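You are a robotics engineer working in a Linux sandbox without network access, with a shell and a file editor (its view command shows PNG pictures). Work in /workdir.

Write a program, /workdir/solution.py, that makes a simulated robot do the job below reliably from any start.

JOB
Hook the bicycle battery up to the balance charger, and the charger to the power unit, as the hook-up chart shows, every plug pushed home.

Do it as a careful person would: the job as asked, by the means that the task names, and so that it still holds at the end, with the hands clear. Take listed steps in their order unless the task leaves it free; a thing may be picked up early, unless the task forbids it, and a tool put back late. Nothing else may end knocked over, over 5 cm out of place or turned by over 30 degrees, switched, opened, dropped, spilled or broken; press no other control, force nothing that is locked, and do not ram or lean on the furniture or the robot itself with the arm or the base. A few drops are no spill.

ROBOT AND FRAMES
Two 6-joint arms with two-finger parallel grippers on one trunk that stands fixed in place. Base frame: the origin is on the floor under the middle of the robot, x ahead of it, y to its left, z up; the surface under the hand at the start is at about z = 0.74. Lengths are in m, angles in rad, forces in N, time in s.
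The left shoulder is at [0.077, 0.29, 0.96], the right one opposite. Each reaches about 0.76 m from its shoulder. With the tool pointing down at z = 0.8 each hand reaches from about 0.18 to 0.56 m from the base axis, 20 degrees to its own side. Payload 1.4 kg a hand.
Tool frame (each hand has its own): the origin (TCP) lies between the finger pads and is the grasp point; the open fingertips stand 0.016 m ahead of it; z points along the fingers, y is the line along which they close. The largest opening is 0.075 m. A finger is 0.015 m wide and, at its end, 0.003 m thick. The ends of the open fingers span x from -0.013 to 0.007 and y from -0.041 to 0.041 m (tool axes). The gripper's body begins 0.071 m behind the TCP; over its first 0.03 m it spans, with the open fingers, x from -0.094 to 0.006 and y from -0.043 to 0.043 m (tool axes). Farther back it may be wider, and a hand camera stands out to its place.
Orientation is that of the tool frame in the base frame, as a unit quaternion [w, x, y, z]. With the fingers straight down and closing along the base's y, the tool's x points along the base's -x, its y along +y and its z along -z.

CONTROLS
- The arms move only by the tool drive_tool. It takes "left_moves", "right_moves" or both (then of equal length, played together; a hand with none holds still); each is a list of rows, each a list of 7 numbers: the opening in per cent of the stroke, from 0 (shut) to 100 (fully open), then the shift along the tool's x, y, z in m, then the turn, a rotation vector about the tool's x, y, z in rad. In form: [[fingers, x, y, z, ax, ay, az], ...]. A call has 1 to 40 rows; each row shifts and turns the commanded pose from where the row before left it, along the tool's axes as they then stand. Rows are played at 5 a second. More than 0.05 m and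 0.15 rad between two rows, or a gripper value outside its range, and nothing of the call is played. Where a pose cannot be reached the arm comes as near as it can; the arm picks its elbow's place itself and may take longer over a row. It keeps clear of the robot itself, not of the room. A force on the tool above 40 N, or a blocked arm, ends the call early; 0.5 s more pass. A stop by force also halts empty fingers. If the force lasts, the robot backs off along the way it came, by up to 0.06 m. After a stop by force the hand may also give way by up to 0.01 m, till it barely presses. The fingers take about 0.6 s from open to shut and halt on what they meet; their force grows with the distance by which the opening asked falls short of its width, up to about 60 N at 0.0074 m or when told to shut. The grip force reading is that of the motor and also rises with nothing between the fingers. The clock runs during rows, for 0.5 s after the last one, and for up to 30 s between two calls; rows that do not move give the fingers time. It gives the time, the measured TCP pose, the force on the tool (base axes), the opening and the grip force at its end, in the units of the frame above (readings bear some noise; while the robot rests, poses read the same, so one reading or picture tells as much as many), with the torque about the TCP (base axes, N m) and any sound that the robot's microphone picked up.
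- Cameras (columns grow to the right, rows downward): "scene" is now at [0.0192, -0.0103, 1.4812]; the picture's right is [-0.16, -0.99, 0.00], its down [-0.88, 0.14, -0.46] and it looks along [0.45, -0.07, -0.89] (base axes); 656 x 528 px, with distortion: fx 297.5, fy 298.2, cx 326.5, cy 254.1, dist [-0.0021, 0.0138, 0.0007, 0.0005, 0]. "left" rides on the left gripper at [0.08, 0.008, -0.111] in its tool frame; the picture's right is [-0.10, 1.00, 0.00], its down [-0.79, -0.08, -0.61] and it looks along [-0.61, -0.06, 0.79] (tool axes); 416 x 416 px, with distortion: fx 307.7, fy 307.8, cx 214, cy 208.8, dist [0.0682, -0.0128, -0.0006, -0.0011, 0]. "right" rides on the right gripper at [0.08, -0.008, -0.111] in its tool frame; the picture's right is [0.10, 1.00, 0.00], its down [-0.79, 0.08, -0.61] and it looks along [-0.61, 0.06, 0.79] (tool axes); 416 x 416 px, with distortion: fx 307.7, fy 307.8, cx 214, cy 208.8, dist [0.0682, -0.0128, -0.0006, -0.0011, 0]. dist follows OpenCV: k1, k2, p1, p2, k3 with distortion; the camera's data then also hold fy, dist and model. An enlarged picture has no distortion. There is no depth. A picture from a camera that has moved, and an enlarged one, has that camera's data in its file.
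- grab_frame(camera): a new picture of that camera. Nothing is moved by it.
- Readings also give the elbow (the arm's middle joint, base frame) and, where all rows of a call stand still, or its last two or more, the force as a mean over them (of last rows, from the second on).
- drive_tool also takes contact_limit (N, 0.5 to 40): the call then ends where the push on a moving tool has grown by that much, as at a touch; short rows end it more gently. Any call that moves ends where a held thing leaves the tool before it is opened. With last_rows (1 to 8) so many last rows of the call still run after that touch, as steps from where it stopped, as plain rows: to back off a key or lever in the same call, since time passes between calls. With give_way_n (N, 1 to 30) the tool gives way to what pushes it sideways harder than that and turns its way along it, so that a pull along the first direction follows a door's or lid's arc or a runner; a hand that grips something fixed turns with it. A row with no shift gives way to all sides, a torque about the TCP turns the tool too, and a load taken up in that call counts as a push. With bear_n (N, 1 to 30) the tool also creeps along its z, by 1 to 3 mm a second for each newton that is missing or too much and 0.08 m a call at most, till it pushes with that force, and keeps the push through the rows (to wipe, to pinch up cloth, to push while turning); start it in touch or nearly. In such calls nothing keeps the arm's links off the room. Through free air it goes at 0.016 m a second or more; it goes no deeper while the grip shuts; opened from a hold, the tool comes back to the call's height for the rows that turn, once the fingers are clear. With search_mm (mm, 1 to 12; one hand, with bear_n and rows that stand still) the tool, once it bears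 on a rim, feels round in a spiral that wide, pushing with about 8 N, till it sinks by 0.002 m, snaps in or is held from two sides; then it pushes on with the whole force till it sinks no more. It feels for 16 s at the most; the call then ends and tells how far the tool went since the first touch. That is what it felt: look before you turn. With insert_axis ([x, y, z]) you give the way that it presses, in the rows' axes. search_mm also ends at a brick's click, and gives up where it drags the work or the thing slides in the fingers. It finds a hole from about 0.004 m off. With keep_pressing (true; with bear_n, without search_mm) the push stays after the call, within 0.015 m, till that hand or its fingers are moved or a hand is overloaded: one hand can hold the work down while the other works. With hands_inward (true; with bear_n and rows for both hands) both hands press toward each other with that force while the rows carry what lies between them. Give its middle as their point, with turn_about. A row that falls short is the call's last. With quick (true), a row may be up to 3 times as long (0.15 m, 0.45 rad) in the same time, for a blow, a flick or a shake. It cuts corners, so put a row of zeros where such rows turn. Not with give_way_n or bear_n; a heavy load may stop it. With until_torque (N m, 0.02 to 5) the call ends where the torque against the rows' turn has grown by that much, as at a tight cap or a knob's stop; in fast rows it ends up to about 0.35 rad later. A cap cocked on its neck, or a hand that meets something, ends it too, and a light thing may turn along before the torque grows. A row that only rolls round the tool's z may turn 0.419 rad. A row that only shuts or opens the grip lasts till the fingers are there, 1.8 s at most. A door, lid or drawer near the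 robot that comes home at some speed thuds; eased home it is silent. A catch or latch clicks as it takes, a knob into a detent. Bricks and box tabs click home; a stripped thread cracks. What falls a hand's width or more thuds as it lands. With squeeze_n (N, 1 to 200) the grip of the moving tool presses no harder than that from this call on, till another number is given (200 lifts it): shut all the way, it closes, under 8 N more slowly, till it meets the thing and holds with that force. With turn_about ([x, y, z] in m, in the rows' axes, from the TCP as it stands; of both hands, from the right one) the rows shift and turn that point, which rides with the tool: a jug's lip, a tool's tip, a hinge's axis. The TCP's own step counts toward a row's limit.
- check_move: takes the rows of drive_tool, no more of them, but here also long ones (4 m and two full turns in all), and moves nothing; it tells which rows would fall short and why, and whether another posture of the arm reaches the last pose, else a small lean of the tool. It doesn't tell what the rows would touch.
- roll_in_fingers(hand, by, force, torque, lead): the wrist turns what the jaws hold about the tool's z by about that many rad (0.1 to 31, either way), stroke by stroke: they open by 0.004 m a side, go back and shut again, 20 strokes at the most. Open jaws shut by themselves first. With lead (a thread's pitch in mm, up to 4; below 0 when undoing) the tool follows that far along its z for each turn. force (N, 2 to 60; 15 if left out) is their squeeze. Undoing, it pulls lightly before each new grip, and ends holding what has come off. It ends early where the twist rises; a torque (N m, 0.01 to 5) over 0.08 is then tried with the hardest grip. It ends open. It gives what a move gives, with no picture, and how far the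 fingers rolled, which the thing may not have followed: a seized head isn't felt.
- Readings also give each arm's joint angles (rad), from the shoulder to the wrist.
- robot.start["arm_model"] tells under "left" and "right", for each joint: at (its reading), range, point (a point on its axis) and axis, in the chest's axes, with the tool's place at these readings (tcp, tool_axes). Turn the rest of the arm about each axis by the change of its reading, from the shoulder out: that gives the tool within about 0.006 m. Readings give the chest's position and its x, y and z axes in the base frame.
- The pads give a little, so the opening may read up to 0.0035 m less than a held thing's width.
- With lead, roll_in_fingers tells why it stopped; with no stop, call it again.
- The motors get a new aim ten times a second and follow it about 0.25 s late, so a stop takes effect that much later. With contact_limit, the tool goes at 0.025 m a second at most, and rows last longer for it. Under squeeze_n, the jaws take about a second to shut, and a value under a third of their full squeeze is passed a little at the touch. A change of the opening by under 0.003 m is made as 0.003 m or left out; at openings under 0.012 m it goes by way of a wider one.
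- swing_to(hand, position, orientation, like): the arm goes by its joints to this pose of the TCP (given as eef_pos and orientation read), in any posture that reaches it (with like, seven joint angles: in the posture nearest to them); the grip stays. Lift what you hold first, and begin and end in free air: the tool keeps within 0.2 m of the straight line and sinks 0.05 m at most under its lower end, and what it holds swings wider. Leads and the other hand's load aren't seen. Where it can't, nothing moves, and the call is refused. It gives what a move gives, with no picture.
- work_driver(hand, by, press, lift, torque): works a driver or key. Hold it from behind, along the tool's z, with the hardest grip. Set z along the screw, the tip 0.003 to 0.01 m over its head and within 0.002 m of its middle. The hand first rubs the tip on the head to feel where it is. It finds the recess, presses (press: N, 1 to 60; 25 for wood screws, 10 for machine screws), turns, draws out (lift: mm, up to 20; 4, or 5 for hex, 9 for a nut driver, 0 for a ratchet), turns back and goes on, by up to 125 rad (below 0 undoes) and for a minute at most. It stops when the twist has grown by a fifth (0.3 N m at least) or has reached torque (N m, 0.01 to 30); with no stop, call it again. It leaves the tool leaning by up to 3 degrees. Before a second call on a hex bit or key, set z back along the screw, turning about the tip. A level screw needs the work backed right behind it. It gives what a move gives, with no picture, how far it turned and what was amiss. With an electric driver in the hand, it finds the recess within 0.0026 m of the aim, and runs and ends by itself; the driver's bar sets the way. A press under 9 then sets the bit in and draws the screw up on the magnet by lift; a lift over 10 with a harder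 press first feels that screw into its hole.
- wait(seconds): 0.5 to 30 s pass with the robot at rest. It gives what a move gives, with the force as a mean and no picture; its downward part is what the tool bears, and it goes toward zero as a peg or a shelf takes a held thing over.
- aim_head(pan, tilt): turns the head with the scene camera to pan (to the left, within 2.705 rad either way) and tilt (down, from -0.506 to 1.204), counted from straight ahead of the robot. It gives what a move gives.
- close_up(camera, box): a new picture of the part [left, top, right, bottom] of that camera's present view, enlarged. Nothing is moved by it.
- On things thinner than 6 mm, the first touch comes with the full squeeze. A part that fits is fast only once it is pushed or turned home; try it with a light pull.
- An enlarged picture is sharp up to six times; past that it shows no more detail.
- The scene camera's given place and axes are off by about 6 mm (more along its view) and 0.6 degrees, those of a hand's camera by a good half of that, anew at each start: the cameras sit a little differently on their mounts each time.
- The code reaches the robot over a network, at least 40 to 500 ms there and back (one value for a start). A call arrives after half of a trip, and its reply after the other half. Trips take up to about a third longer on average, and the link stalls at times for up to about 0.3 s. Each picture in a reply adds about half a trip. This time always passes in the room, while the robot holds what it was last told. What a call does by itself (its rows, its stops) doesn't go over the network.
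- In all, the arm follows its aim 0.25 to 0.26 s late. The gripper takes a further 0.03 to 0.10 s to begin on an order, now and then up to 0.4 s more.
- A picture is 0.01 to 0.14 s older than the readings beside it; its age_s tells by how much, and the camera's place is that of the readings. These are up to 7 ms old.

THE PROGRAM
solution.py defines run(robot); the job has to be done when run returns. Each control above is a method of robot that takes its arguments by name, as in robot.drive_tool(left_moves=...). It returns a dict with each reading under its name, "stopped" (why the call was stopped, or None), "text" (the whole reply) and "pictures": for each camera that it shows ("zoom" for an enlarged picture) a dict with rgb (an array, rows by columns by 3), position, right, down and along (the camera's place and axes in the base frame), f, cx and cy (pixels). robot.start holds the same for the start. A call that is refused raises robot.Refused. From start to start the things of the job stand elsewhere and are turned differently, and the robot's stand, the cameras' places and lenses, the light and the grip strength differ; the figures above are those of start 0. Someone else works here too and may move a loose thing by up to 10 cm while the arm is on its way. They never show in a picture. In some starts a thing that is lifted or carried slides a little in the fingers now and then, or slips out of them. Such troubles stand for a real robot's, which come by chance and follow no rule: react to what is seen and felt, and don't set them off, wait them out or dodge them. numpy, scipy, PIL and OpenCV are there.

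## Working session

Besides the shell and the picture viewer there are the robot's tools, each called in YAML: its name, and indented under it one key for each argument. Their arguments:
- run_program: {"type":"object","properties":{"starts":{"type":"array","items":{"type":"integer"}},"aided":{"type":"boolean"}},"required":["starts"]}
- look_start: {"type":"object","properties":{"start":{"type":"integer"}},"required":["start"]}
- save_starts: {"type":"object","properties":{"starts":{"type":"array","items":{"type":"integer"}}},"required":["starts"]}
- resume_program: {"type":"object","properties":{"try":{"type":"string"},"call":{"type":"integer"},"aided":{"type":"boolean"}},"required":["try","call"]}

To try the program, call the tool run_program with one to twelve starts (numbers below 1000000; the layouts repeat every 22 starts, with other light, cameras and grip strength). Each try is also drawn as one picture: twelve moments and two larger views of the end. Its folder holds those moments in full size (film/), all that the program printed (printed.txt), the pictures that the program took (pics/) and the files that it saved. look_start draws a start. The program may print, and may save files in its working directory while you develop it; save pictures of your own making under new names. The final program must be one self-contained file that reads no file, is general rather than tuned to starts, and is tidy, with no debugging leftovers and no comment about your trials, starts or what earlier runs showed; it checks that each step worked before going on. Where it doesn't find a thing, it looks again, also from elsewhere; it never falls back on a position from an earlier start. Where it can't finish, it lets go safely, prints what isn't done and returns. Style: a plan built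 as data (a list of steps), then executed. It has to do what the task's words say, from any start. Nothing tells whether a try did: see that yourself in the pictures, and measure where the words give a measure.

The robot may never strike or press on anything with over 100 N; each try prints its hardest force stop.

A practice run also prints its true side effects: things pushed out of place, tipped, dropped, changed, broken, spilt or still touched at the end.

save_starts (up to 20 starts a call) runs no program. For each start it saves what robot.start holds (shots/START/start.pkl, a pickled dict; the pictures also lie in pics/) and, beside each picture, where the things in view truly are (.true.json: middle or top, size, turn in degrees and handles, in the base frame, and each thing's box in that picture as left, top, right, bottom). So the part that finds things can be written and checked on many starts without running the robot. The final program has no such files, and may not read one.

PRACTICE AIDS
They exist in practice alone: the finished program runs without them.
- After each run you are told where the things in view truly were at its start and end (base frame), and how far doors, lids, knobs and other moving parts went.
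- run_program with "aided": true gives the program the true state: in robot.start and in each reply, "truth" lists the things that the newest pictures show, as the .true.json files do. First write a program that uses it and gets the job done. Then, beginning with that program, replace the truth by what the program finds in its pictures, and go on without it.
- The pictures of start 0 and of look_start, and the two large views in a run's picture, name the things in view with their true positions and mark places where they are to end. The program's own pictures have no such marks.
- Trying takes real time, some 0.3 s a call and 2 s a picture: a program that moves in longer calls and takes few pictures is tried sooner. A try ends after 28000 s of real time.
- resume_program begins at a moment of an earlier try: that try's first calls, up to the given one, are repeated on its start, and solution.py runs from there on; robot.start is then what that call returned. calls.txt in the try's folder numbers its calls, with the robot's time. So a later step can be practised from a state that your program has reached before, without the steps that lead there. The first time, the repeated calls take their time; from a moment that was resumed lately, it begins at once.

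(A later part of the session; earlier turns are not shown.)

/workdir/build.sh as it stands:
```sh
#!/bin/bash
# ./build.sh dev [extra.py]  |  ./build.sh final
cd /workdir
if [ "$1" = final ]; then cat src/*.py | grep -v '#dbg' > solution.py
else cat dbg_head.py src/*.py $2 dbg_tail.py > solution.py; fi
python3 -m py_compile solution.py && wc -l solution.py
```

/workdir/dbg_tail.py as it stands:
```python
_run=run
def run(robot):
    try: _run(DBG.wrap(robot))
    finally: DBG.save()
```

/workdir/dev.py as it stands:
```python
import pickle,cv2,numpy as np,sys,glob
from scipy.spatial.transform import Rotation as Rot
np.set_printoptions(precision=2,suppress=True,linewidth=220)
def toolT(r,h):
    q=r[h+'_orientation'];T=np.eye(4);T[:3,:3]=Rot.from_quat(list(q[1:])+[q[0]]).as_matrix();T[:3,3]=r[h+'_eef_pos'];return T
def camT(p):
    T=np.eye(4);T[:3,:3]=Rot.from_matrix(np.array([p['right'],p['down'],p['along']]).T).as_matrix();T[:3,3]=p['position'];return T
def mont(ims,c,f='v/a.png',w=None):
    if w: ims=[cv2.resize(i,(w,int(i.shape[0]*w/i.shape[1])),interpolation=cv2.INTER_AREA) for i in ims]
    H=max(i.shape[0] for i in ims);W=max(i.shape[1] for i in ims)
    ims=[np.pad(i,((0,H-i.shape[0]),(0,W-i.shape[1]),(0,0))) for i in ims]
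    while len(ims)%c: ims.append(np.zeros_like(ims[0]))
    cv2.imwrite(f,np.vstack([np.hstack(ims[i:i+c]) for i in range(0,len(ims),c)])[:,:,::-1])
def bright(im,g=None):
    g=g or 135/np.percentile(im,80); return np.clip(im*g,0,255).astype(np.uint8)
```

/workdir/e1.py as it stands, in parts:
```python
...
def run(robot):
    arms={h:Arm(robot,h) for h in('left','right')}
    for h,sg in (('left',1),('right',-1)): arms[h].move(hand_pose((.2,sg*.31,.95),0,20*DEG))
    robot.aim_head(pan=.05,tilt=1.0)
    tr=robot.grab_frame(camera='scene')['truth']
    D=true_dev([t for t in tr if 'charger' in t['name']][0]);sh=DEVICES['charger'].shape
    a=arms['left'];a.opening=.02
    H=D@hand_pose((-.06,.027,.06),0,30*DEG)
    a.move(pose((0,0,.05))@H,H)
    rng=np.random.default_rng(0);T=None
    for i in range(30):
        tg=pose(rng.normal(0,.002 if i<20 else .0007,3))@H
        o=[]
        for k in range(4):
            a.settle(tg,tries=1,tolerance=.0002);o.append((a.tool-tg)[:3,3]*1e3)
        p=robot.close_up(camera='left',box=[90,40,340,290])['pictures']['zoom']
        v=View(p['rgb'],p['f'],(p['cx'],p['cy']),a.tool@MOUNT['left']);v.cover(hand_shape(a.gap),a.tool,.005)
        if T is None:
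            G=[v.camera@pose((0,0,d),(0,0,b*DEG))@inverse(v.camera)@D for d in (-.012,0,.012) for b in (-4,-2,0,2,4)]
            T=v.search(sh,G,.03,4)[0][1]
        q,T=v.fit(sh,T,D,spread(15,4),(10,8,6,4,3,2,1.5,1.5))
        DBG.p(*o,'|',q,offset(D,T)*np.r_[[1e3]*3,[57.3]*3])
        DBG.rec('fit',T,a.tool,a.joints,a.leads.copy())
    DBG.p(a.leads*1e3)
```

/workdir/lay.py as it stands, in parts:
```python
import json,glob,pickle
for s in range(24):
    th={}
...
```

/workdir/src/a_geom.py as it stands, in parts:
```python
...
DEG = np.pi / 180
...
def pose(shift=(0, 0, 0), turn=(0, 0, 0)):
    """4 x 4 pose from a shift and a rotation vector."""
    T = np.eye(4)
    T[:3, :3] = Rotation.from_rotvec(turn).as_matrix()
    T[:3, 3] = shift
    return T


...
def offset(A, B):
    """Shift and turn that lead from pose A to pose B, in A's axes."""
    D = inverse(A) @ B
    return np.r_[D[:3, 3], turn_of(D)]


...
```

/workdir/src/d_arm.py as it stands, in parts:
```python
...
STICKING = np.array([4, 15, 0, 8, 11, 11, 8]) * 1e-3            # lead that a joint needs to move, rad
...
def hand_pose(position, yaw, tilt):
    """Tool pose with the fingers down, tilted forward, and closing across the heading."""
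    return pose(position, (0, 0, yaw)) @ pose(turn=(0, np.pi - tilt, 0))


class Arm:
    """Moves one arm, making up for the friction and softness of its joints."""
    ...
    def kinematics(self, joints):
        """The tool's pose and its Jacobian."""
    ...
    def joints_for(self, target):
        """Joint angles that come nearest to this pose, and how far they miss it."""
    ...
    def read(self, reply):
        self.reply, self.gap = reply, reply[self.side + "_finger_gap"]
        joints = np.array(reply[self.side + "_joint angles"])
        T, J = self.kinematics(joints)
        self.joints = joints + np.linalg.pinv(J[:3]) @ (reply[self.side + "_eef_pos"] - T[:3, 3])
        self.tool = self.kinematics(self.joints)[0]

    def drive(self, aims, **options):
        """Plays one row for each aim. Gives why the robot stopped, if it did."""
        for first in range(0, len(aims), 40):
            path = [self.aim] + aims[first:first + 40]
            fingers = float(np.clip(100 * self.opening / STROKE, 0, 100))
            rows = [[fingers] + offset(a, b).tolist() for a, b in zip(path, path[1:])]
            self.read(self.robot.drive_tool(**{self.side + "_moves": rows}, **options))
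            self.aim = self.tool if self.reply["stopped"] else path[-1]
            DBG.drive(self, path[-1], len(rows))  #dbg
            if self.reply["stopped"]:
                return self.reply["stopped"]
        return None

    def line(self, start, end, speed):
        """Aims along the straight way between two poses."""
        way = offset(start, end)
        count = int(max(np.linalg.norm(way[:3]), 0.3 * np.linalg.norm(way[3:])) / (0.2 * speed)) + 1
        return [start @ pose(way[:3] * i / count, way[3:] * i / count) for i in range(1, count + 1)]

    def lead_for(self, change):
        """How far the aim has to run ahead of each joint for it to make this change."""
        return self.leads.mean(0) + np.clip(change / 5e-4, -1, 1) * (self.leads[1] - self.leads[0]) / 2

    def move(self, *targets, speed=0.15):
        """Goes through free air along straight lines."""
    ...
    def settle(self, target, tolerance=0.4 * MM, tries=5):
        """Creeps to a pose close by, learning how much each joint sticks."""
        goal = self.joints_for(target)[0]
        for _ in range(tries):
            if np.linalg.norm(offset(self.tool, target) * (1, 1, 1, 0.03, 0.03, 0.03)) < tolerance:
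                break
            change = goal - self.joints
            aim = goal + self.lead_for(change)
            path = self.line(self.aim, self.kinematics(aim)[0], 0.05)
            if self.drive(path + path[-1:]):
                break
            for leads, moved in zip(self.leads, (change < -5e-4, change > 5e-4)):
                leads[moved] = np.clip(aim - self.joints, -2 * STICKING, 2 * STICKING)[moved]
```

View /workdir/runs/008_start0/film.png

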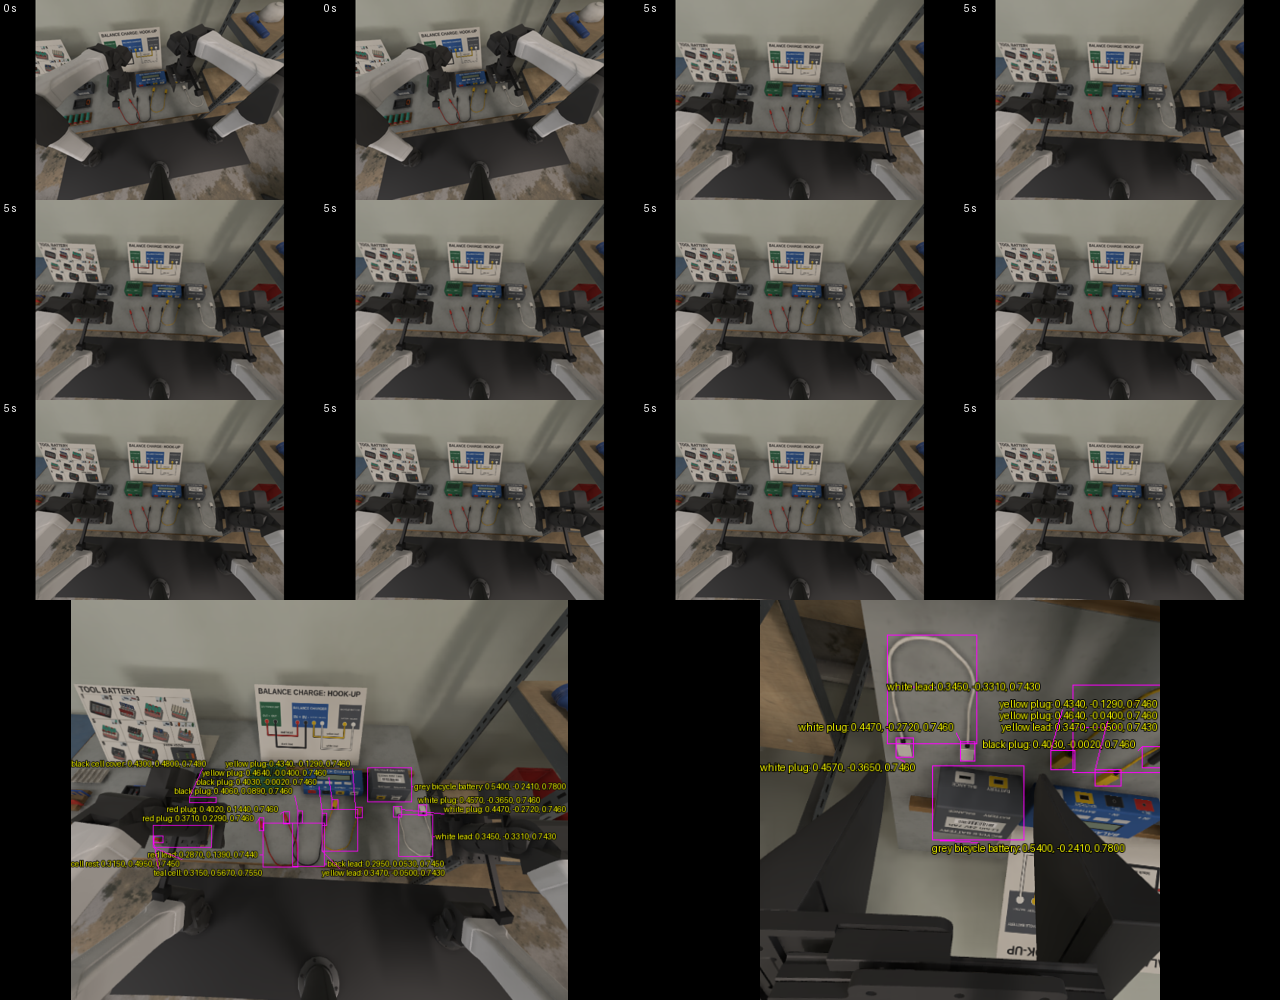

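```bash
cd /workdir && sed -i "s/tr=robot.grab_frame(camera='scene')\['truth'\]/tr=robot.start['truth']/" e1.py && ./build.sh dev e1.py
```

```text
461 solution.py
```

run_program:
  starts: [0,1]
  aided: true

```text
start 0: the program ran to its end; ended at 130 s after 154 calls; force stops 0; side effects: none; picture: runs/009_start0/film.png
truly, at the start (base frame, m): red lead middle [0.287, 0.139, 0.744]; red plug middle [0.371, 0.229, 0.746], turned -66.0 degrees; red plug middle [0.402, 0.144, 0.746], turned -64.0 degrees; black lead middle [0.295, 0.053, 0.745]; black plug middle [0.406, 0.089, 0.746], turned -96.0 degrees; black plug middle [0.403, -0.002, 0.746], turned -97.0 degrees; yellow lead middle [0.347, -0.05, 0.743]; yellow plug middle [0.464, -0.04, 0.746], turned -109.0 degrees; yellow plug middle [0.434, -0.129, 0.746], turned -109.0 degrees; white lead middle [0.345, -0.331, 0.743]; white plug middle [0.447, -0.272, 0.746], turned -83.0 degrees; white plug middle [0.457, -0.365, 0.746], turned -83.0 degrees; green power unit middle [0.555, 0.225, 0.775], turned -90.0 degrees; blue balance charger middle [0.555, -0.03, 0.761], turned -90.0 degrees; grey bicycle battery middle [0.54, -0.241, 0.78], turned -91.0 degrees; teal cell middle [0.315, 0.423, 0.755], turned -90.0 degrees
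truly, at the end (base frame, m): red lead middle [0.287, 0.139, 0.744]; red plug middle [0.371, 0.229, 0.746], turned -66.0 degrees; red plug middle [0.402, 0.144, 0.746], turned -64.0 degrees; black lead middle [0.295, 0.053, 0.745]; black plug middle [0.406, 0.089, 0.746], turned -96.0 degrees; black plug middle [0.403, -0.002, 0.746], turned -97.0 degrees; yellow lead middle [0.347, -0.05, 0.743]; yellow plug middle [0.464, -0.04, 0.746], turned -109.0 degrees; yellow plug middle [0.434, -0.129, 0.746], turned -109.0 degrees; white lead middle [0.345, -0.331, 0.743]; white plug middle [0.447, -0.272, 0.746], turned -83.0 degrees; white plug middle [0.457, -0.365, 0.746], turned -83.0 degrees; blue balance charger middle [0.555, -0.03, 0.761], turned -90.0 degrees; grey bicycle battery middle [0.54, -0.241, 0.78], turned -91.0 degrees; green power unit middle [0.555, 0.225, 0.775], turned -90.0 degrees; hook-up chart middle [0.758, 0.071, 0.873], turned -91.0 degrees

start 1: the program ran to its end; ended at 129 s after 154 calls; force stops 0; side effects: none; picture: runs/009_start1/film.png
truly, at the start (base frame, m): red lead middle [0.305, 0.249, 0.743]; red plug middle [0.419, 0.285, 0.746], turned -96.0 degrees; red plug middle [0.409, 0.191, 0.746], turned -96.0 degrees; black lead middle [0.297, 0.068, 0.743]; black plug middle [0.407, 0.117, 0.746], turned -89.0 degrees; black plug middle [0.408, 0.023, 0.746], turned -89.0 degrees; yellow lead middle [0.274, -0.084, 0.743]; yellow plug middle [0.382, -0.038, 0.746], turned -91.0 degrees; yellow plug middle [0.381, -0.132, 0.746], turned -91.0 degrees; white lead middle [0.347, -0.252, 0.743]; white plug middle [0.451, -0.199, 0.746], turned -87.0 degrees; white plug middle [0.456, -0.293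, 0.746], turned -87.0 degrees; green power unit middle [0.555, 0.225, 0.775], turned -90.0 degrees; blue balance charger middle [0.544, -0.018, 0.761], turned -89.0 degrees; grey bicycle battery middle [0.554, -0.233, 0.78], turned -88.0 degrees; teal cell middle [0.315, 0.423, 0.755], turned -90.0 degrees
truly, at the end (base frame, m): red lead middle [0.305, 0.249, 0.743]; red plug middle [0.419, 0.285, 0.746], turned -96.0 degrees; red plug middle [0.409, 0.191, 0.746], turned -96.0 degrees; black lead middle [0.297, 0.068, 0.743]; black plug middle [0.407, 0.117, 0.746], turned -89.0 degrees; black plug middle [0.408, 0.023, 0.746], turned -89.0 degrees; yellow lead middle [0.274, -0.084, 0.743]; yellow plug middle [0.382, -0.038, 0.746], turned -91.0 degrees; yellow plug middle [0.381, -0.132, 0.746], turned -91.0 degrees; white lead middle [0.347, -0.252, 0.743]; white plug middle [0.451, -0.199, 0.746], turned -87.0 degrees; white plug middle [0.456, -0.293, 0.746], turned -87.0 degrees; blue balance charger middle [0.544, -0.018, 0.761], turned -89.0 degrees; green power unit middle [0.555, 0.225, 0.775], turned -90.0 degrees; grey bicycle battery middle [0.554, -0.233, 0.78], turned -88.0 degrees; hook-up chart middle [0.736, 0.037, 0.873], turned -88.0 degrees
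```

```bash
cd /workdir && cat runs/009_start*/notes.txt
```

```text
[1 2]    TEXT None ["left hand out of reach, approached as far as the arm can: row 8 (row 8: the arm would meet the robot's body; short by 0.025 m and 0.035 rad)"]
[2 4]    TEXT None ["right hand out of reach, approached as far as the arm can: row 7 (row 7: the arm would meet the robot's body; short by 0.014 m and 0.035 rad)"]
[9 13] [  8.95 -20.44  -5.58] [ 10.95 -18.24  -4.78] [ 10.95 -18.24  -4.78] [ 10.95 -18.24  -4.68] | 1.00 [ 0.9   5.17 -5.98 -0.35  2.99 -0.66]
[14 18] [ 10.79 -17.63  -4.12] [ 10.79 -17.63  -4.02] [ 10.79 -17.63  -4.02] [ 10.79 -17.63  -3.92] | 1.00 [ 0.68  4.84 -5.97 -0.37  3.   -0.7 ]
[19 22] [  9.99 -19.49  -2.39] [  9.99 -19.39  -2.39] [ 10.09 -19.39  -2.39] [ 10.09 -19.29  -2.29] | 1.00 [ 1.69  6.12 -6.18 -0.34  2.99 -0.56]
[24 26] [ 12.93 -17.05  -2.68] [ 12.93 -17.05  -2.68] [ 12.83 -17.05  -2.68] [ 12.83 -17.05  -2.58] | 1.00 [-0.17  3.85 -6.03 -0.36  3.   -0.77]
[29 30] [ 11.85 -15.46  -2.91] [ 11.85 -15.46  -2.91] [ 11.75 -15.46  -2.81] [ 11.75 -15.46  -2.81] | 1.00 [-0.03  3.42 -5.94 -0.35  2.93 -0.79]
[34 34] [  9.46 -14.81  -4.07] [  9.56 -14.81  -4.17] [  9.66 -14.91  -3.97] [  9.76 -14.91  -3.87] | 1.00 [ 0.3   4.23 -6.28 -0.31  3.01 -0.73]
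[39 38] [  6.88 -18.98  -4.74] [  8.88 -16.48  -4.14] [  8.98 -16.58  -4.14] [  9.08 -16.58  -4.04] | 1.00 [ 1.24  5.36 -6.4  -0.31  2.98 -0.6 ]
[44 42] [ 11.27 -17.27   0.8 ] [ 11.27 -17.47   1.  ] [ 11.37 -17.57   1.1 ] [ 11.37 -17.57   1.2 ] | 1.00 [ 0.51  5.28 -6.37 -0.26  2.98 -0.52]
[49 46] [ 12.39 -18.99   3.39] [ 12.39 -18.99   3.39] [ 12.29 -18.89   3.39] [ 12.29 -18.89   3.39] | 1.00 [ 0.53  5.31 -6.38 -0.23  2.99 -0.64]
[54 50] [ 14.04 -17.78   0.46] [ 14.04 -17.78   0.46] [ 13.94 -17.68   0.46] [ 13.94 -17.68   0.46] | 1.00 [-0.2   4.2  -6.18 -0.32  2.98 -0.66]
[59 54] [ 13.62 -17.88   0.42] [ 13.62 -17.88   0.42] [ 13.52 -17.88   0.42] [ 13.52 -17.78   0.42] | 1.00 [ 0.05  3.86 -6.23 -0.38  2.94 -0.66]
[64 58] [ 11.22 -17.43  -0.71] [ 11.32 -17.43  -0.61] [ 11.32 -17.53  -0.61] [ 11.32 -17.53  -0.51] | 1.00 [ 0.77  5.15 -6.39 -0.35  3.   -0.51]
[69 62] [ 12.71 -17.94  -1.27] [ 12.71 -17.94  -1.27] [ 12.71 -17.94  -1.17] [ 12.71 -17.94  -1.17] | 1.00 [-0.18  3.91 -6.36 -0.36  2.99 -0.67]
[74 66] [ 11.51 -17.88   1.67] [ 12.21 -17.48   1.87] [ 12.31 -17.58   1.97] [ 12.31 -17.58   2.07] | 1.00 [ 0.53  4.92 -6.32 -0.29  2.93 -0.49]
[79 70] [ 12.01 -19.86   2.97] [ 11.81 -19.16   1.67] [ 11.91 -19.06   1.57] [ 11.91 -19.06   1.67] | 1.00 [ 1.14  5.64 -6.27 -0.32  2.98 -0.5 ]
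[84 74] [ 14.53 -19.42  -1.72] [ 14.33 -19.62  -2.02] [ 14.23 -19.52  -2.02] [ 14.23 -19.52  -2.02] | 1.00 [ 0.97  5.57 -6.23 -0.32  2.99 -0.5 ]
[89 78] [ 10.2  -19.13   0.69] [ 10.6  -18.83   0.99] [ 11.3  -17.63   1.29] [ 11.2  -17.83   1.19] | 1.00 [ 1.08  5.68 -6.35 -0.31  2.98 -0.49]
[94 82] [ 11.82 -21.89   0.89] [ 10.92 -17.19  -2.91] [ 11.02 -17.39  -2.51] [ 11.02 -17.39  -2.51] | 1.00 [ 1.32  5.53 -6.45 -0.35  3.03 -0.56]
[99 86] [ 11.28 -17.99  -1.96] [ 11.38 -17.89  -1.96] [ 11.38 -17.79  -1.96] [ 11.38 -17.69  -1.96] | 1.00 [ 1.43  5.83 -6.47 -0.37  2.99 -0.49]
[104 90] [  9.31 -16.43   2.22] [  9.41 -16.43   2.32] [  9.51 -16.43   2.42] [  9.61 -16.53   2.42] | 1.00 [ 1.27  5.31 -6.63 -0.31  3.01 -0.56]
[109 94] [ 11.4  -17.88   0.18] [ 11.4  -17.88   0.18] [ 11.41 -17.48   0.28] [ 11.51 -17.48   0.28] | 1.00 [ 1.18  5.75 -6.4  -0.31  3.03 -0.52]
[114 98] [ 11.65 -18.43   1.68] [ 11.75 -18.33   1.68] [ 11.75 -18.23   1.68] [ 11.75 -18.23   1.68] | 1.00 [ 1.24  5.82 -6.42 -0.33  3.   -0.5 ]
[119 102] [ 10.89 -18.52   0.86] [ 10.89 -18.42   0.86] [ 10.89 -18.42   0.86] [ 10.99 -18.32   0.86] | 1.00 [ 1.38  5.65 -6.65 -0.32  2.97 -0.48]
[124 106] [ 13.24 -17.54   0.82] [ 13.24 -17.54   0.82] [ 13.24 -17.44   0.82] [ 13.14 -17.44   0.82] | 1.00 [ 1.04  5.28 -6.51 -0.34  2.97 -0.55]
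[129 110] [ 11.2  -16.87  -0.08] [ 11.2  -16.87   0.02] [ 11.3  -16.87   0.12] [ 11.4  -16.87   0.12] | 1.00 [ 1.27  5.43 -6.64 -0.33  2.98 -0.5 ]
[134 114] [ 12.92 -16.94   0.85] [ 12.92 -16.94   0.85] [ 12.92 -16.94   0.95] [ 12.92 -16.94   0.95] | 1.00 [ 1.03  5.27 -6.59 -0.31  2.99 -0.52]
[139 118] [ 12.17 -18.     1.17] [ 12.37 -17.9    1.47] [ 12.37 -17.9    1.47] [ 12.37 -17.8    1.47] | 1.00 [ 1.1   5.96 -6.67 -0.29  3.04 -0.45]
[144 122] [ 12.74 -16.34   2.36] [ 12.84 -16.34   2.36] [ 12.84 -16.34   2.46] [ 12.84 -16.34   2.46] | 1.00 [ 0.95  5.68 -6.68 -0.3   3.02 -0.47]
[149 126] [ 13.49 -16.84   1.39] [ 13.49 -16.84   1.39] [ 13.49 -16.74   1.39] [ 13.59 -16.74   1.39] | 1.00 [ 1.09  5.85 -6.67 -0.32  3.04 -0.45]
[154 130] [ 11.79 -15.97   0.82] [ 11.79 -15.97   0.82] [ 12.09 -16.77   1.52] [ 13.09 -17.27   2.72] | 1.00 [ 0.86  5.72 -6.51 -0.21  2.96 -0.48]
[154 130] [[ -8.   -30.    -0.    -8.   -22.     9.56 -16.  ]
 [ -8.    15.     0.    16.    11.    22.     8.  ]]
[1 2]    TEXT None ["left hand out of reach, approached as far as the arm can: row 9 (row 9: the arm would meet the robot's body; short by 0.026 m and 0.035 rad)"]
[2 4]    TEXT None ["right hand out of reach, approached as far as the arm can: row 7 (row 7: the arm would meet the robot's body; short by 0.016 m and 0.035 rad)"]
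[9 14] [  8.9  -19.51  -5.28] [ 10.4  -17.91  -4.38] [ 10.4  -17.91  -4.38] [ 10.4  -17.91  -4.28] | 1.00 [  1.32 -20.7   20.45  -5.69  -5.43   4.59]
[14 18] [ 10.64 -17.1   -3.72] [ 10.64 -17.1   -3.72] [ 10.64 -17.1   -3.62] [ 10.74 -17.1   -3.62] | 1.00 [  1.45 -20.68  20.29  -5.7   -5.4    4.6 ]
[19 22] [  8.75 -22.27  -3.09] [ 10.45 -18.97  -3.09] [ 10.55 -18.87  -3.09] [ 10.55 -18.87  -2.99] | 1.00 [  1.83 -19.76  20.17  -5.67  -5.38   4.69]
[24 26] [ 12.89 -18.23  -3.68] [ 12.69 -16.63  -3.68] [ 12.69 -16.63  -3.58] [ 12.69 -16.63  -3.58] | 1.00 [  0.46 -21.74  20.77  -5.69  -5.39   4.58]
[29 30] [ 12.7  -15.94  -3.41] [ 12.6  -15.94  -3.41] [ 12.6  -15.94  -3.31] [ 12.6  -15.94  -3.31] | 1.00 [  0.39 -21.65  20.76  -5.67  -5.44   4.57]
[34 34] [  9.82 -14.59  -4.97] [  9.92 -14.59  -4.87] [ 10.02 -14.69  -4.77] [ 10.02 -14.79  -4.57] | 1.00 [  0.7  -20.84  20.71  -5.65  -5.44   4.67]
[39 38] [  9.03 -16.96  -4.94] [  9.03 -16.96  -4.84] [  9.13 -17.06  -4.74] [  9.13 -17.06  -4.64] | 1.00 [  1.86 -19.96  20.62  -5.67  -5.46   4.74]
[44 42] [ 11.82 -18.05   0.6 ] [ 11.92 -18.15   0.7 ] [ 11.92 -18.15   0.7 ] [ 12.02 -18.15   0.8 ] | 1.00 [  1.41 -21.05  19.76  -5.74  -5.32   4.66]
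[49 46] [ 12.95 -19.86   2.99] [ 12.95 -19.86   2.99] [ 12.95 -19.86   2.99] [ 12.85 -19.86   2.99] | 1.00 [  1.33 -21.41  19.8   -5.71  -5.34   4.69]
[54 50] [ 14.4  -18.56  -0.14] [ 14.4  -18.56  -0.14] [ 14.3  -18.56  -0.04] [ 14.3  -18.56  -0.04] | 1.00 [  0.63 -22.48  20.54  -5.79  -5.32   4.45]
[59 54] [ 13.17 -17.96  -0.88] [ 13.17 -17.96  -0.88] [ 13.07 -17.96  -0.88] [ 13.07 -17.96  -0.78] | 1.00 [  0.59 -22.27  20.61  -5.77  -5.38   4.47]
[64 58] [ 10.77 -17.61  -2.11] [ 10.77 -17.61  -2.01] [ 10.87 -17.61  -2.01] [ 10.87 -17.71  -1.91] | 1.00 [  1.44 -20.99  20.18  -5.71  -5.4    4.66]
[69 61] [ 12.66 -17.72  -2.37] [ 12.66 -17.72  -2.37] [ 12.66 -17.72  -2.37] [ 12.66 -17.72  -2.27] | 1.00 [  0.75 -21.75  20.4   -5.68  -5.34   4.58]
[74 65] [ 12.97 -18.36   2.37] [ 13.07 -18.46   2.47] [ 13.07 -18.46   2.57] [ 13.17 -18.56   2.67] | 1.00 [  1.34 -22.03  19.67  -5.81  -5.22   4.56]
[79 69] [ 14.56 -22.04   4.87] [ 12.36 -20.84   1.37] [ 13.16 -19.74   1.77] [ 13.16 -19.64   1.77] | 1.00 [  2.25 -20.54  19.9   -5.78  -5.27   4.71]
[84 73] [ 12.08 -17.49  -3.92] [ 12.08 -17.49  -3.92] [ 12.08 -17.49  -3.92] [ 12.08 -17.39  -3.92] | 1.00 [  2.4  -20.24  20.86  -5.7   -5.43   4.69]
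[89 77] [  9.55 -17.91   0.49] [  9.95 -17.11   0.29] [  9.65 -17.61   0.59] [ 10.05 -17.31   0.59] | 1.00 [  2.39 -20.06  20.    -5.7   -5.35   4.69]
[94 82] [ 12.27 -21.17   0.89] [ 14.17 -18.67   0.89] [ 14.17 -18.67   0.99] [ 14.17 -18.67   0.99] | 1.00 [  2.06 -20.44  20.42  -5.77  -5.31   4.65]
[99 86] [ 14.33 -18.97   1.24] [ 14.23 -18.97   1.14] [ 14.23 -18.97   1.24] [ 14.23 -18.97   1.24] | 1.00 [  2.17 -20.29  20.48  -5.75  -5.36   4.71]
[104 89] [ 13.16 -19.01   6.72] [ 14.06 -19.21   7.22] [ 14.26 -19.01   7.32] [ 14.26 -19.01   7.32] | 1.00 [  1.87 -21.69  19.39  -5.91  -5.19   4.6 ]
[109 93] [ 15.66 -20.56   4.78] [ 13.36 -17.86   2.08] [ 13.16 -18.66   2.38] [ 13.26 -18.56   2.68] | 1.00 [  1.63 -21.59  20.11  -5.85  -5.27   4.6 ]
[114 97] [ 13.2  -19.71   3.88] [ 13.6  -19.51   3.68] [ 13.5  -19.61   3.98] [ 13.5  -19.61   3.98] | 1.00 [  1.99 -21.07  20.    -5.79  -5.29   4.68]
[119 101] [ 12.25 -19.9    3.36] [ 12.25 -19.9    3.26] [ 12.25 -19.8    3.26] [ 12.25 -19.8    3.26] | 1.00 [  2.03 -20.77  19.85  -5.77  -5.27   4.67]
[124 105] [ 14.5  -19.51   3.32] [ 14.4  -19.51   3.22] [ 14.5  -19.51   3.12] [ 14.5  -19.41   3.12] | 1.00 [  1.81 -21.51  19.94  -5.78  -5.34   4.69]
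[129 109] [ 12.45 -18.24   2.22] [ 12.55 -18.24   2.22] [ 12.55 -18.24   2.32] [ 12.65 -18.24   2.32] | 1.00 [  2.01 -20.85  19.77  -5.78  -5.25   4.66]
[134 113] [ 14.08 -18.71   3.25] [ 14.08 -18.71   3.25] [ 14.08 -18.71   3.25] [ 14.08 -18.71   3.25] | 1.00 [  1.8  -21.48  20.07  -5.78  -5.3    4.62]
[139 117] [ 13.52 -19.58   3.07] [ 13.52 -19.48   2.97] [ 13.52 -19.48   2.97] [ 13.52 -19.38   2.97] | 1.00 [  2.32 -20.62  19.92  -5.77  -5.27   4.66]
[144 121] [ 13.7  -18.11   3.66] [ 13.7  -18.11   3.66] [ 13.7  -18.11   3.66] [ 13.7  -18.11   3.66] | 1.00 [  1.95 -21.09  19.73  -5.81  -5.23   4.71]
[149 125] [ 14.15 -18.82   2.69] [ 14.15 -18.82   2.69] [ 14.15 -18.82   2.69] [ 14.15 -18.72   2.69] | 1.00 [  1.96 -21.08  19.89  -5.83  -5.26   4.68]
[154 129] [ 12.45 -17.65   1.92] [ 12.55 -17.65   2.02] [ 12.65 -17.75   2.12] [ 12.65 -17.75   2.12] | 1.00 [  1.94 -20.92  19.72  -5.77  -5.29   4.7 ]
[154 129] [[ -8.   -30.    -0.    -8.   -22.     9.36 -16.  ]
 [ -8.    15.     0.    16.    11.    22.     8.  ]]
```

```bash
cd /workdir && python3 - <<'E'
s=open('src/d_arm.py').read()
s=s.replace('''            self.aim = self.tool if self.reply["stopped"] else path[-1]
''','''            self.aim = self.tool if self.reply["stopped"] or "out of reach" in self.reply["text"] else path[-1]
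''')
s=s.replace('''            for leads, moved in zip(self.leads, (change < -5e-4, change > 5e-4)):
                leads[moved] = np.clip(aim - self.joints, -2 * STICKING, 2 * STICKING)[moved]
''','''            for joint in np.flatnonzero(abs(change) > 5e-4):
                lead, way = (aim - self.joints)[joint], np.sign(change[joint])
                play = np.clip(way * (lead - self.leads[int(way < 0), joint]), *STICKING[joint] * np.array([1.3, 2.3]))
                self.leads[:, joint] = sorted((lead, lead - way * play))
''')
open('src/d_arm.py','w').write(s)
s=open('e1.py').read()
s=s.replace("for h,sg in (('left',1),('right',-1)): arms[h].move(hand_pose((.2,sg*.31,.95),0,20*DEG))","for h,p in (('left',(.22,.43,1.03)),('right',(.26,-.32,1.03))): arms[h].move(hand_pose(p,0,20*DEG))")
s=s.replace("range(30)","range(24)").replace("i<20","i<14")
open('e1.py','w').write(s)
E
./build.sh dev e1.py
```

```text
463 solution.py
```

run_program:
  starts: [1]
  aided: true

```text
start 1: the program ran to its end; ended at 115 s after 124 calls; force stops 0; side effects: none; picture: runs/010_start1/film.png
truly, at the start (base frame, m): red lead middle [0.305, 0.249, 0.743]; red plug middle [0.419, 0.285, 0.746], turned -96.0 degrees; red plug middle [0.409, 0.191, 0.746], turned -96.0 degrees; black lead middle [0.297, 0.068, 0.743]; black plug middle [0.407, 0.117, 0.746], turned -89.0 degrees; black plug middle [0.408, 0.023, 0.746], turned -89.0 degrees; yellow lead middle [0.274, -0.084, 0.743]; yellow plug middle [0.382, -0.038, 0.746], turned -91.0 degrees; yellow plug middle [0.381, -0.132, 0.746], turned -91.0 degrees; white lead middle [0.347, -0.252, 0.743]; white plug middle [0.451, -0.199, 0.746], turned -87.0 degrees; white plug middle [0.456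, -0.293, 0.746], turned -87.0 degrees; green power unit middle [0.555, 0.225, 0.775], turned -90.0 degrees; blue balance charger middle [0.544, -0.018, 0.761], turned -89.0 degrees; grey bicycle battery middle [0.554, -0.233, 0.78], turned -88.0 degrees; teal cell middle [0.315, 0.423, 0.755], turned -90.0 degrees
truly, at the end (base frame, m): red lead middle [0.305, 0.249, 0.743]; red plug middle [0.419, 0.285, 0.746], turned -96.0 degrees; red plug middle [0.409, 0.191, 0.746], turned -96.0 degrees; black lead middle [0.297, 0.068, 0.743]; black plug middle [0.407, 0.117, 0.746], turned -89.0 degrees; black plug middle [0.408, 0.023, 0.746], turned -89.0 degrees; yellow lead middle [0.274, -0.084, 0.743]; yellow plug middle [0.382, -0.038, 0.746], turned -91.0 degrees; yellow plug middle [0.381, -0.132, 0.746], turned -91.0 degrees; white lead middle [0.347, -0.252, 0.743]; white plug middle [0.451, -0.199, 0.746], turned -87.0 degrees; white plug middle [0.456, -0.293, 0.746], turned -87.0 degrees; blue balance charger middle [0.544, -0.018, 0.761], turned -89.0 degrees; green power unit middle [0.555, 0.225, 0.775], turned -90.0 degrees; grey bicycle battery middle [0.554, -0.233, 0.78], turned -88.0 degrees; hook-up chart middle [0.736, 0.037, 0.873], turned -88.0 degrees
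```

```bash
cd /workdir && cat runs/010_start*/notes.txt
```

```text
[9 16] [-0.6   2.49  0.62] [-0.6  -1.31 -0.08] [0.4  1.19 0.42] [-1.   -0.71 -0.68] | 1.00 [  1.22 -21.25  22.02  -5.88  -5.29   4.11]
[14 20] [ 1.04  1.3  -0.32] [ 0.94  1.   -0.12] [ 0.44 -1.1   1.98] [ 0.54  0.2  -1.42] | 1.00 [  1.97 -20.04  22.13  -5.88  -5.26   4.3 ]
[19 24] [-1.85 -0.87  0.41] [ 0.55  0.13 -0.49] [-1.35 -1.17  0.61] [-0.75  0.33 -0.59] | 1.00 [  3.28 -18.57  22.41  -5.82  -5.31   4.42]
[24 28] [-0.01  2.27 -2.38] [-0.61 -0.03 -0.38] [ 1.09 -1.13  0.42] [-0.11  0.97  1.02] | 1.00 [  1.37 -21.26  23.9   -5.89  -5.4    4.05]
[29 33] [-0.2  -2.54  0.59] [-1.5   1.86 -1.11] [-2.2  -0.24 -1.81] [0.8  0.76 1.89] | 1.00 [  3.07 -18.46  23.87  -5.83  -5.37   4.41]
[34 38] [ 0.72 -1.79  2.43] [ 0.52 -0.89  1.63] [-1.18  0.11 -1.57] [ 0.82 -0.59  0.53] | 1.00 [  2.97 -18.73  23.24  -5.89  -5.3    4.46]
[39 42] [-0.07  0.04 -1.44] [-0.07 -0.36  0.66] [ 2.23 -1.76  1.46] [-3.47  1.84 -1.14] | 1.00 [  2.81 -19.03  23.71  -5.85  -5.45   4.34]
[44 46] [ 0.62 -1.25  1.6 ] [ 1.52 -0.05  0.9 ] [-3.58  1.35 -2.5 ] [ 3.02 -0.75  2.6 ] | 1.00 [  3.26 -19.65  22.89  -5.93  -5.38   4.46]
[49 50] [ 0.45 -1.26 -0.61] [-0.05  0.84 -0.91] [-0.05 -0.86  0.89] [ 0.05  0.84 -0.61] | 1.00 [  3.11 -18.84  23.22  -5.91  -5.38   4.46]
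[54 54] [-0.9   2.34 -2.14] [-0.9  -0.26  0.26] [ 3.   -0.06  0.86] [-0.9   0.44  0.36] | 1.00 [  1.54 -21.08  23.54  -5.78  -5.39   4.15]
[59 59] [-2.23  2.34 -3.78] [ 0.07 -0.86  2.02] [ 1.97 -0.86  0.52] [-2.13 -0.46  0.22] | 1.00 [  1.25 -21.04  23.65  -5.81  -5.36   4.17]
[64 63] [ 1.07 -2.51  2.19] [-0.13  0.29 -0.61] [-0.03 -1.71  0.09] [-0.83  0.39 -0.91] | 1.00 [  3.03 -18.89  23.24  -5.78  -5.35   4.35]
[69 68] [ 0.36 -0.52 -0.77] [-0.14  1.48  0.03] [-0.14 -0.82 -0.07] [ 0.96  0.38 -0.07] | 1.00 [  2.3  -19.78  21.85  -5.8   -5.29   4.36]
[74 72] [ 0.57 -0.96  1.97] [ 1.97 -1.06  1.07] [-0.73  1.64  0.57] [ 0.17 -1.76  0.57] | 1.00 [  1.66 -21.36  21.67  -5.88  -5.31   4.26]
[79 76] [-0.29  0.28 -1.28] [-1.19  0.58  1.02] [-0.59 -0.92  0.22] [-0.69  0.28 -0.68] | 1.00 [  2.73 -18.79  22.05  -5.77  -5.34   4.38]
[84 80] [ 0.47 -1.3  -1.37] [-0.23  0.9   0.53] [-2.73  1.4  -0.27] [ 1.67 -0.4   1.23] | 1.00 [  3.24 -18.95  21.97  -5.83  -5.34   4.51]
[89 85] [ 0.49 -0.9  -0.25] [ 0.69 -0.5   1.05] [ 0.19 -0.3  -0.05] [ 0.99 -1.1   1.85] | 1.00 [  3.19 -19.26  22.06  -5.92  -5.38   4.5 ]
[94 89] [ 0.2  -0.27 -1.26] [-0.    1.43 -1.26] [-0.5  -0.17  0.14] [ 0.6   0.53 -0.86] | 1.00 [  2.16 -19.94  22.83  -5.83  -5.39   4.29]
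[99 94] [-1.44  0.15 -0.1 ] [ 0.96 -0.75 -1.  ] [-2.54  1.05 -0.6 ] [ 0.76  1.35 -1.1 ] | 1.00 [  3.02 -18.62  22.28  -5.8   -5.35   4.44]
[104 98] [-1.73  1.25  1.16] [ 1.17 -0.25  0.76] [-1.13 -0.85 -0.54] [ 1.07 -0.55  1.06] | 1.00 [  2.25 -20.4   23.3   -5.95  -5.34   4.33]
[109 102] [-1.34  0.64 -0.72] [ 3.36 -1.36  0.98] [-0.64 -1.56 -0.32] [-0.44  2.34 -1.22] | 1.00 [  2.56 -19.69  23.49  -5.74  -5.44   4.27]
[114 106] [ 0.3  -0.21  0.38] [ 0.1  -1.31 -0.02] [-0.3   0.09  0.28] [-0.3   0.49 -1.92] | 1.00 [  2.22 -19.78  22.41  -5.82  -5.41   4.36]
[119 111] [-1.95  0.7  -0.64] [ 0.95 -1.1   0.86] [ 0.65 -0.9   1.36] [-1.45  0.6  -3.14] | 1.00 [  2.82 -18.68  22.15  -5.86  -5.34   4.46]
[124 115] [-2.1   0.69 -0.78] [ 2.   -0.21  0.22] [-0.5  -1.01  0.02] [ 0.3   1.59 -0.98] | 1.00 [  2.55 -19.3   22.78  -5.82  -5.35   4.33]
[124 115] [[ -0.64 -17.29  -0.   -11.53 -10.99  -6.92  -1.13]
 [  4.56  13.83   0.     3.88   3.45   9.14   9.27]]
```

```bash
cd /workdir && cat >> lib.py <<'E'
class _Nil:
    def __getattr__(s,k): return lambda *a,**k:None
DBG=_Nil()
def fake_arm(side,s=0):
    class R: start=pickle.load(open(f'/workdir/shots/{s}/start.pkl','rb'))
    return Arm(R,side)
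E
cat > /tmp/m.py <<'E'
import sys; sys.path.insert(0,'/workdir')
from lib import *
import matplotlib; matplotlib.use('Agg'); import matplotlib.pyplot as plt
L=pickle.load(open('runs/010_start1/log.pkl','rb'));a=fake_arm('left',1)
A=[];Q=[]
for e in L:
    if e[0]=='drive' and e[1]=='left': a.joints=e[4];A.append(a.joints_for(e[2])[0]);Q.append(e[4])
A=np.array(A)[2:]*1e3;Q=np.array(Q)[2:]*1e3
f,ax=plt.subplots(6,3,figsize=(18,14),gridspec_kw=dict(width_ratios=[3,1,1]))
for r,j in enumerate([0,1,3,4,5,6]):
    ax[r,0].plot(A[:,j],'.-');ax[r,0].plot(Q[:,j],'.-')
    ax[r,1].plot((A[1:]-Q[:-1])[:,j],np.diff(Q[:,j]),'.');ax[r,1].grid()
    ax[r,2].plot(np.diff(Q[:,j]),(A-Q)[1:,j],'.');ax[r,2].grid()
plt.tight_layout();plt.savefig('v/a.png',dpi=80)
E
python3 /tmp/m.py
```

```text
Traceback (most recent call last):
  File "/tmp/m.py", line 3, in <module>
    import matplotlib; matplotlib.use('Agg'); import matplotlib.pyplot as plt
    ^^^^^^^^^^^^^^^^^
ModuleNotFoundError: No module named 'matplotlib'
```

```bash
cd /workdir && cat >> dev.py <<'E'
def plot(series,w=400,h=220,line=False,title=''):
    im=np.full((h,w,3),255,np.uint8);X=np.concatenate([s[0] for s in series]);Y=np.concatenate([s[1] for s in series])
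    x0,x1,y0,y1=X.min(),X.max()+1e-9,Y.min(),Y.max()+1e-9
    f=lambda x,y:(int(40+(x-x0)/(x1-x0)*(w-50)),int(h-20-(y-y0)/(y1-y0)*(h-30)))
    for lo,hi,k in((x0,x1,0),(y0,y1,1)):
        st=10**np.floor(np.log10((hi-lo)/2));st*=[1,2,5][int((hi-lo)/st>7)+int((hi-lo)/st>14)]
        for t in np.arange(np.ceil(lo/st)*st,hi,st):
            a,b=(f(t,y0),f(t,y1)) if k==0 else (f(x0,t),f(x1,t));cv2.line(im,a,b,(210,210,210),1)
            cv2.putText(im,'%g'%round(t,6),(a[0]-8,h-5) if k==0 else (0,a[1]+4),0,.35,(0,0,0))
    for (x,y),c in zip(series,[(220,0,0),(0,0,220),(0,150,0),(200,120,0),(150,0,150),(0,150,150)]*9):
        P=[f(*p) for p in zip(x,y)]
        for p in P: cv2.circle(im,p,2,c,-1)
        if line: cv2.polylines(im,[np.array(P)],False,c,1)
    cv2.putText(im,title,(50,12),0,.4,(0,0,0))
    return im
E
cat > /tmp/m.py <<'E'
import sys; sys.path.insert(0,'/workdir')
from lib import *
L=pickle.load(open(sys.argv[1]+'/log.pkl','rb'));a=fake_arm('left',1)
A=[];Q=[]
for e in L:
    if e[0]=='drive' and e[1]=='left': a.joints=e[4];A.append(a.joints_for(e[2])[0]);Q.append(e[4])
A=np.array(A)[2:]*1e3;Q=np.array(Q)[2:]*1e3;ims=[];n=np.arange(len(A))
for r,j in enumerate([0,1,3,4,5,6]):
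    ims.append(np.hstack([plot([(n,A[:,j]),(n,Q[:,j])],900,line=True,title=str(j)),plot([((A[1:]-Q[:-1])[:,j],np.diff(Q[:,j]))],title='move vs lead before'),plot([(np.diff(Q[:,j]),(A-Q)[1:,j])],title='lead after vs move')]))
mont(ims,1)
E
python3 /tmp/m.py runs/010_start1; cp /tmp/m.py pj.py
```

```text
(no output)
```

View /workdir/v/a.png

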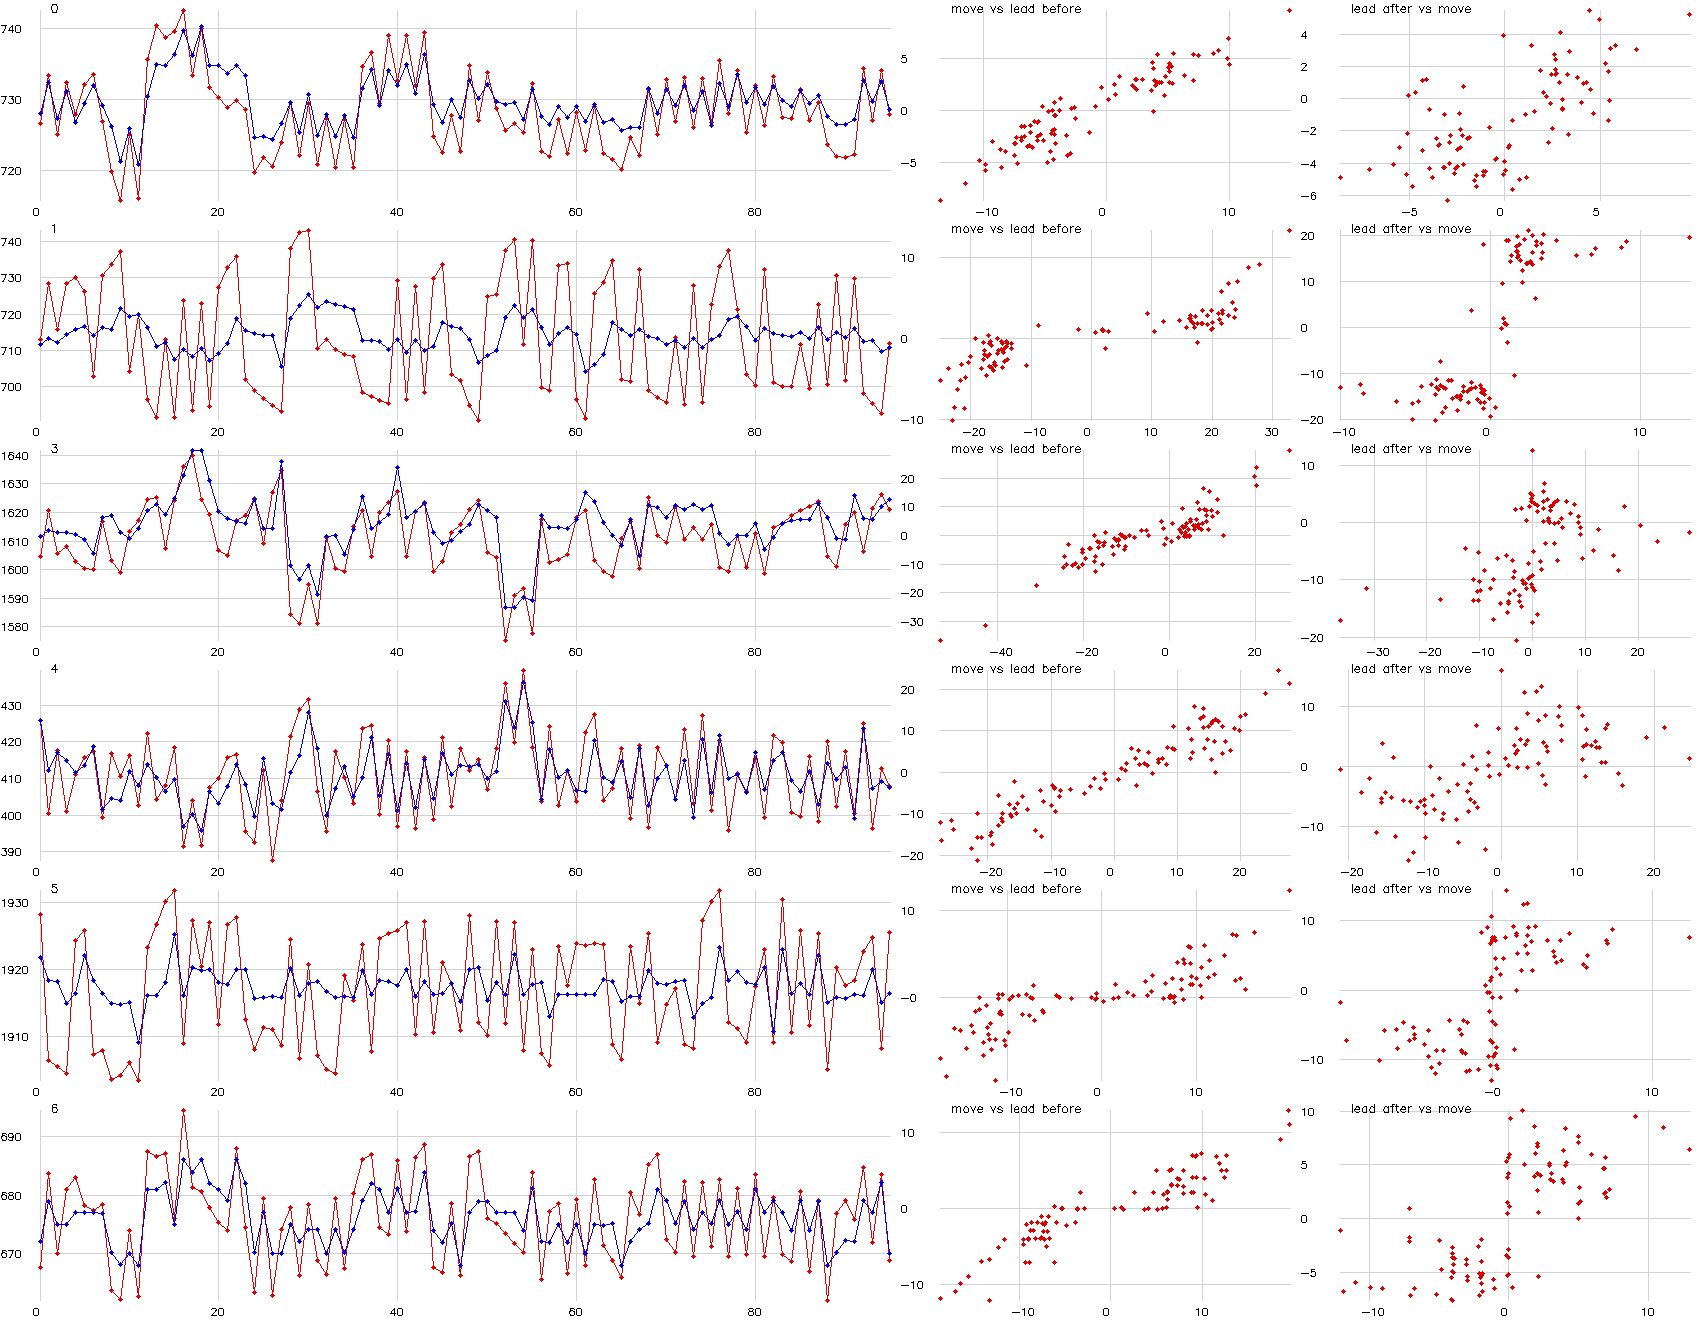

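```bash
cd /workdir && python3 - <<'E'
s=open('e1.py').read()
s=s[:s.index("    rng=np")]+'''    q0=a.joints_for(H)[0];rng=np.random.default_rng(0)
    sg=np.array([1,1,0,-1,1,1,1])
    for x in np.r_[np.arange(0,2.5,.125),np.arange(2.5,-2.5,-.125)]:
        a.drive(a.line(a.aim,a.kinematics(q0+sg*STICKING*x)[0],.05))
    for n in (8,):
      for i in range(40):
        goal=q0+rng.normal(0,.003,7)*abs(sg)
        A=a.kinematics(goal+a.lead_for(goal-a.joints))[0];w=offset(a.aim,A)
        a.drive([a.aim@pose(w[:3]*k/n,w[3:]*k/n) for k in range(1,n+1)])
'''
open('e2.py','w').write(s)
E
./build.sh dev e2.py
```

```text
457 solution.py
```

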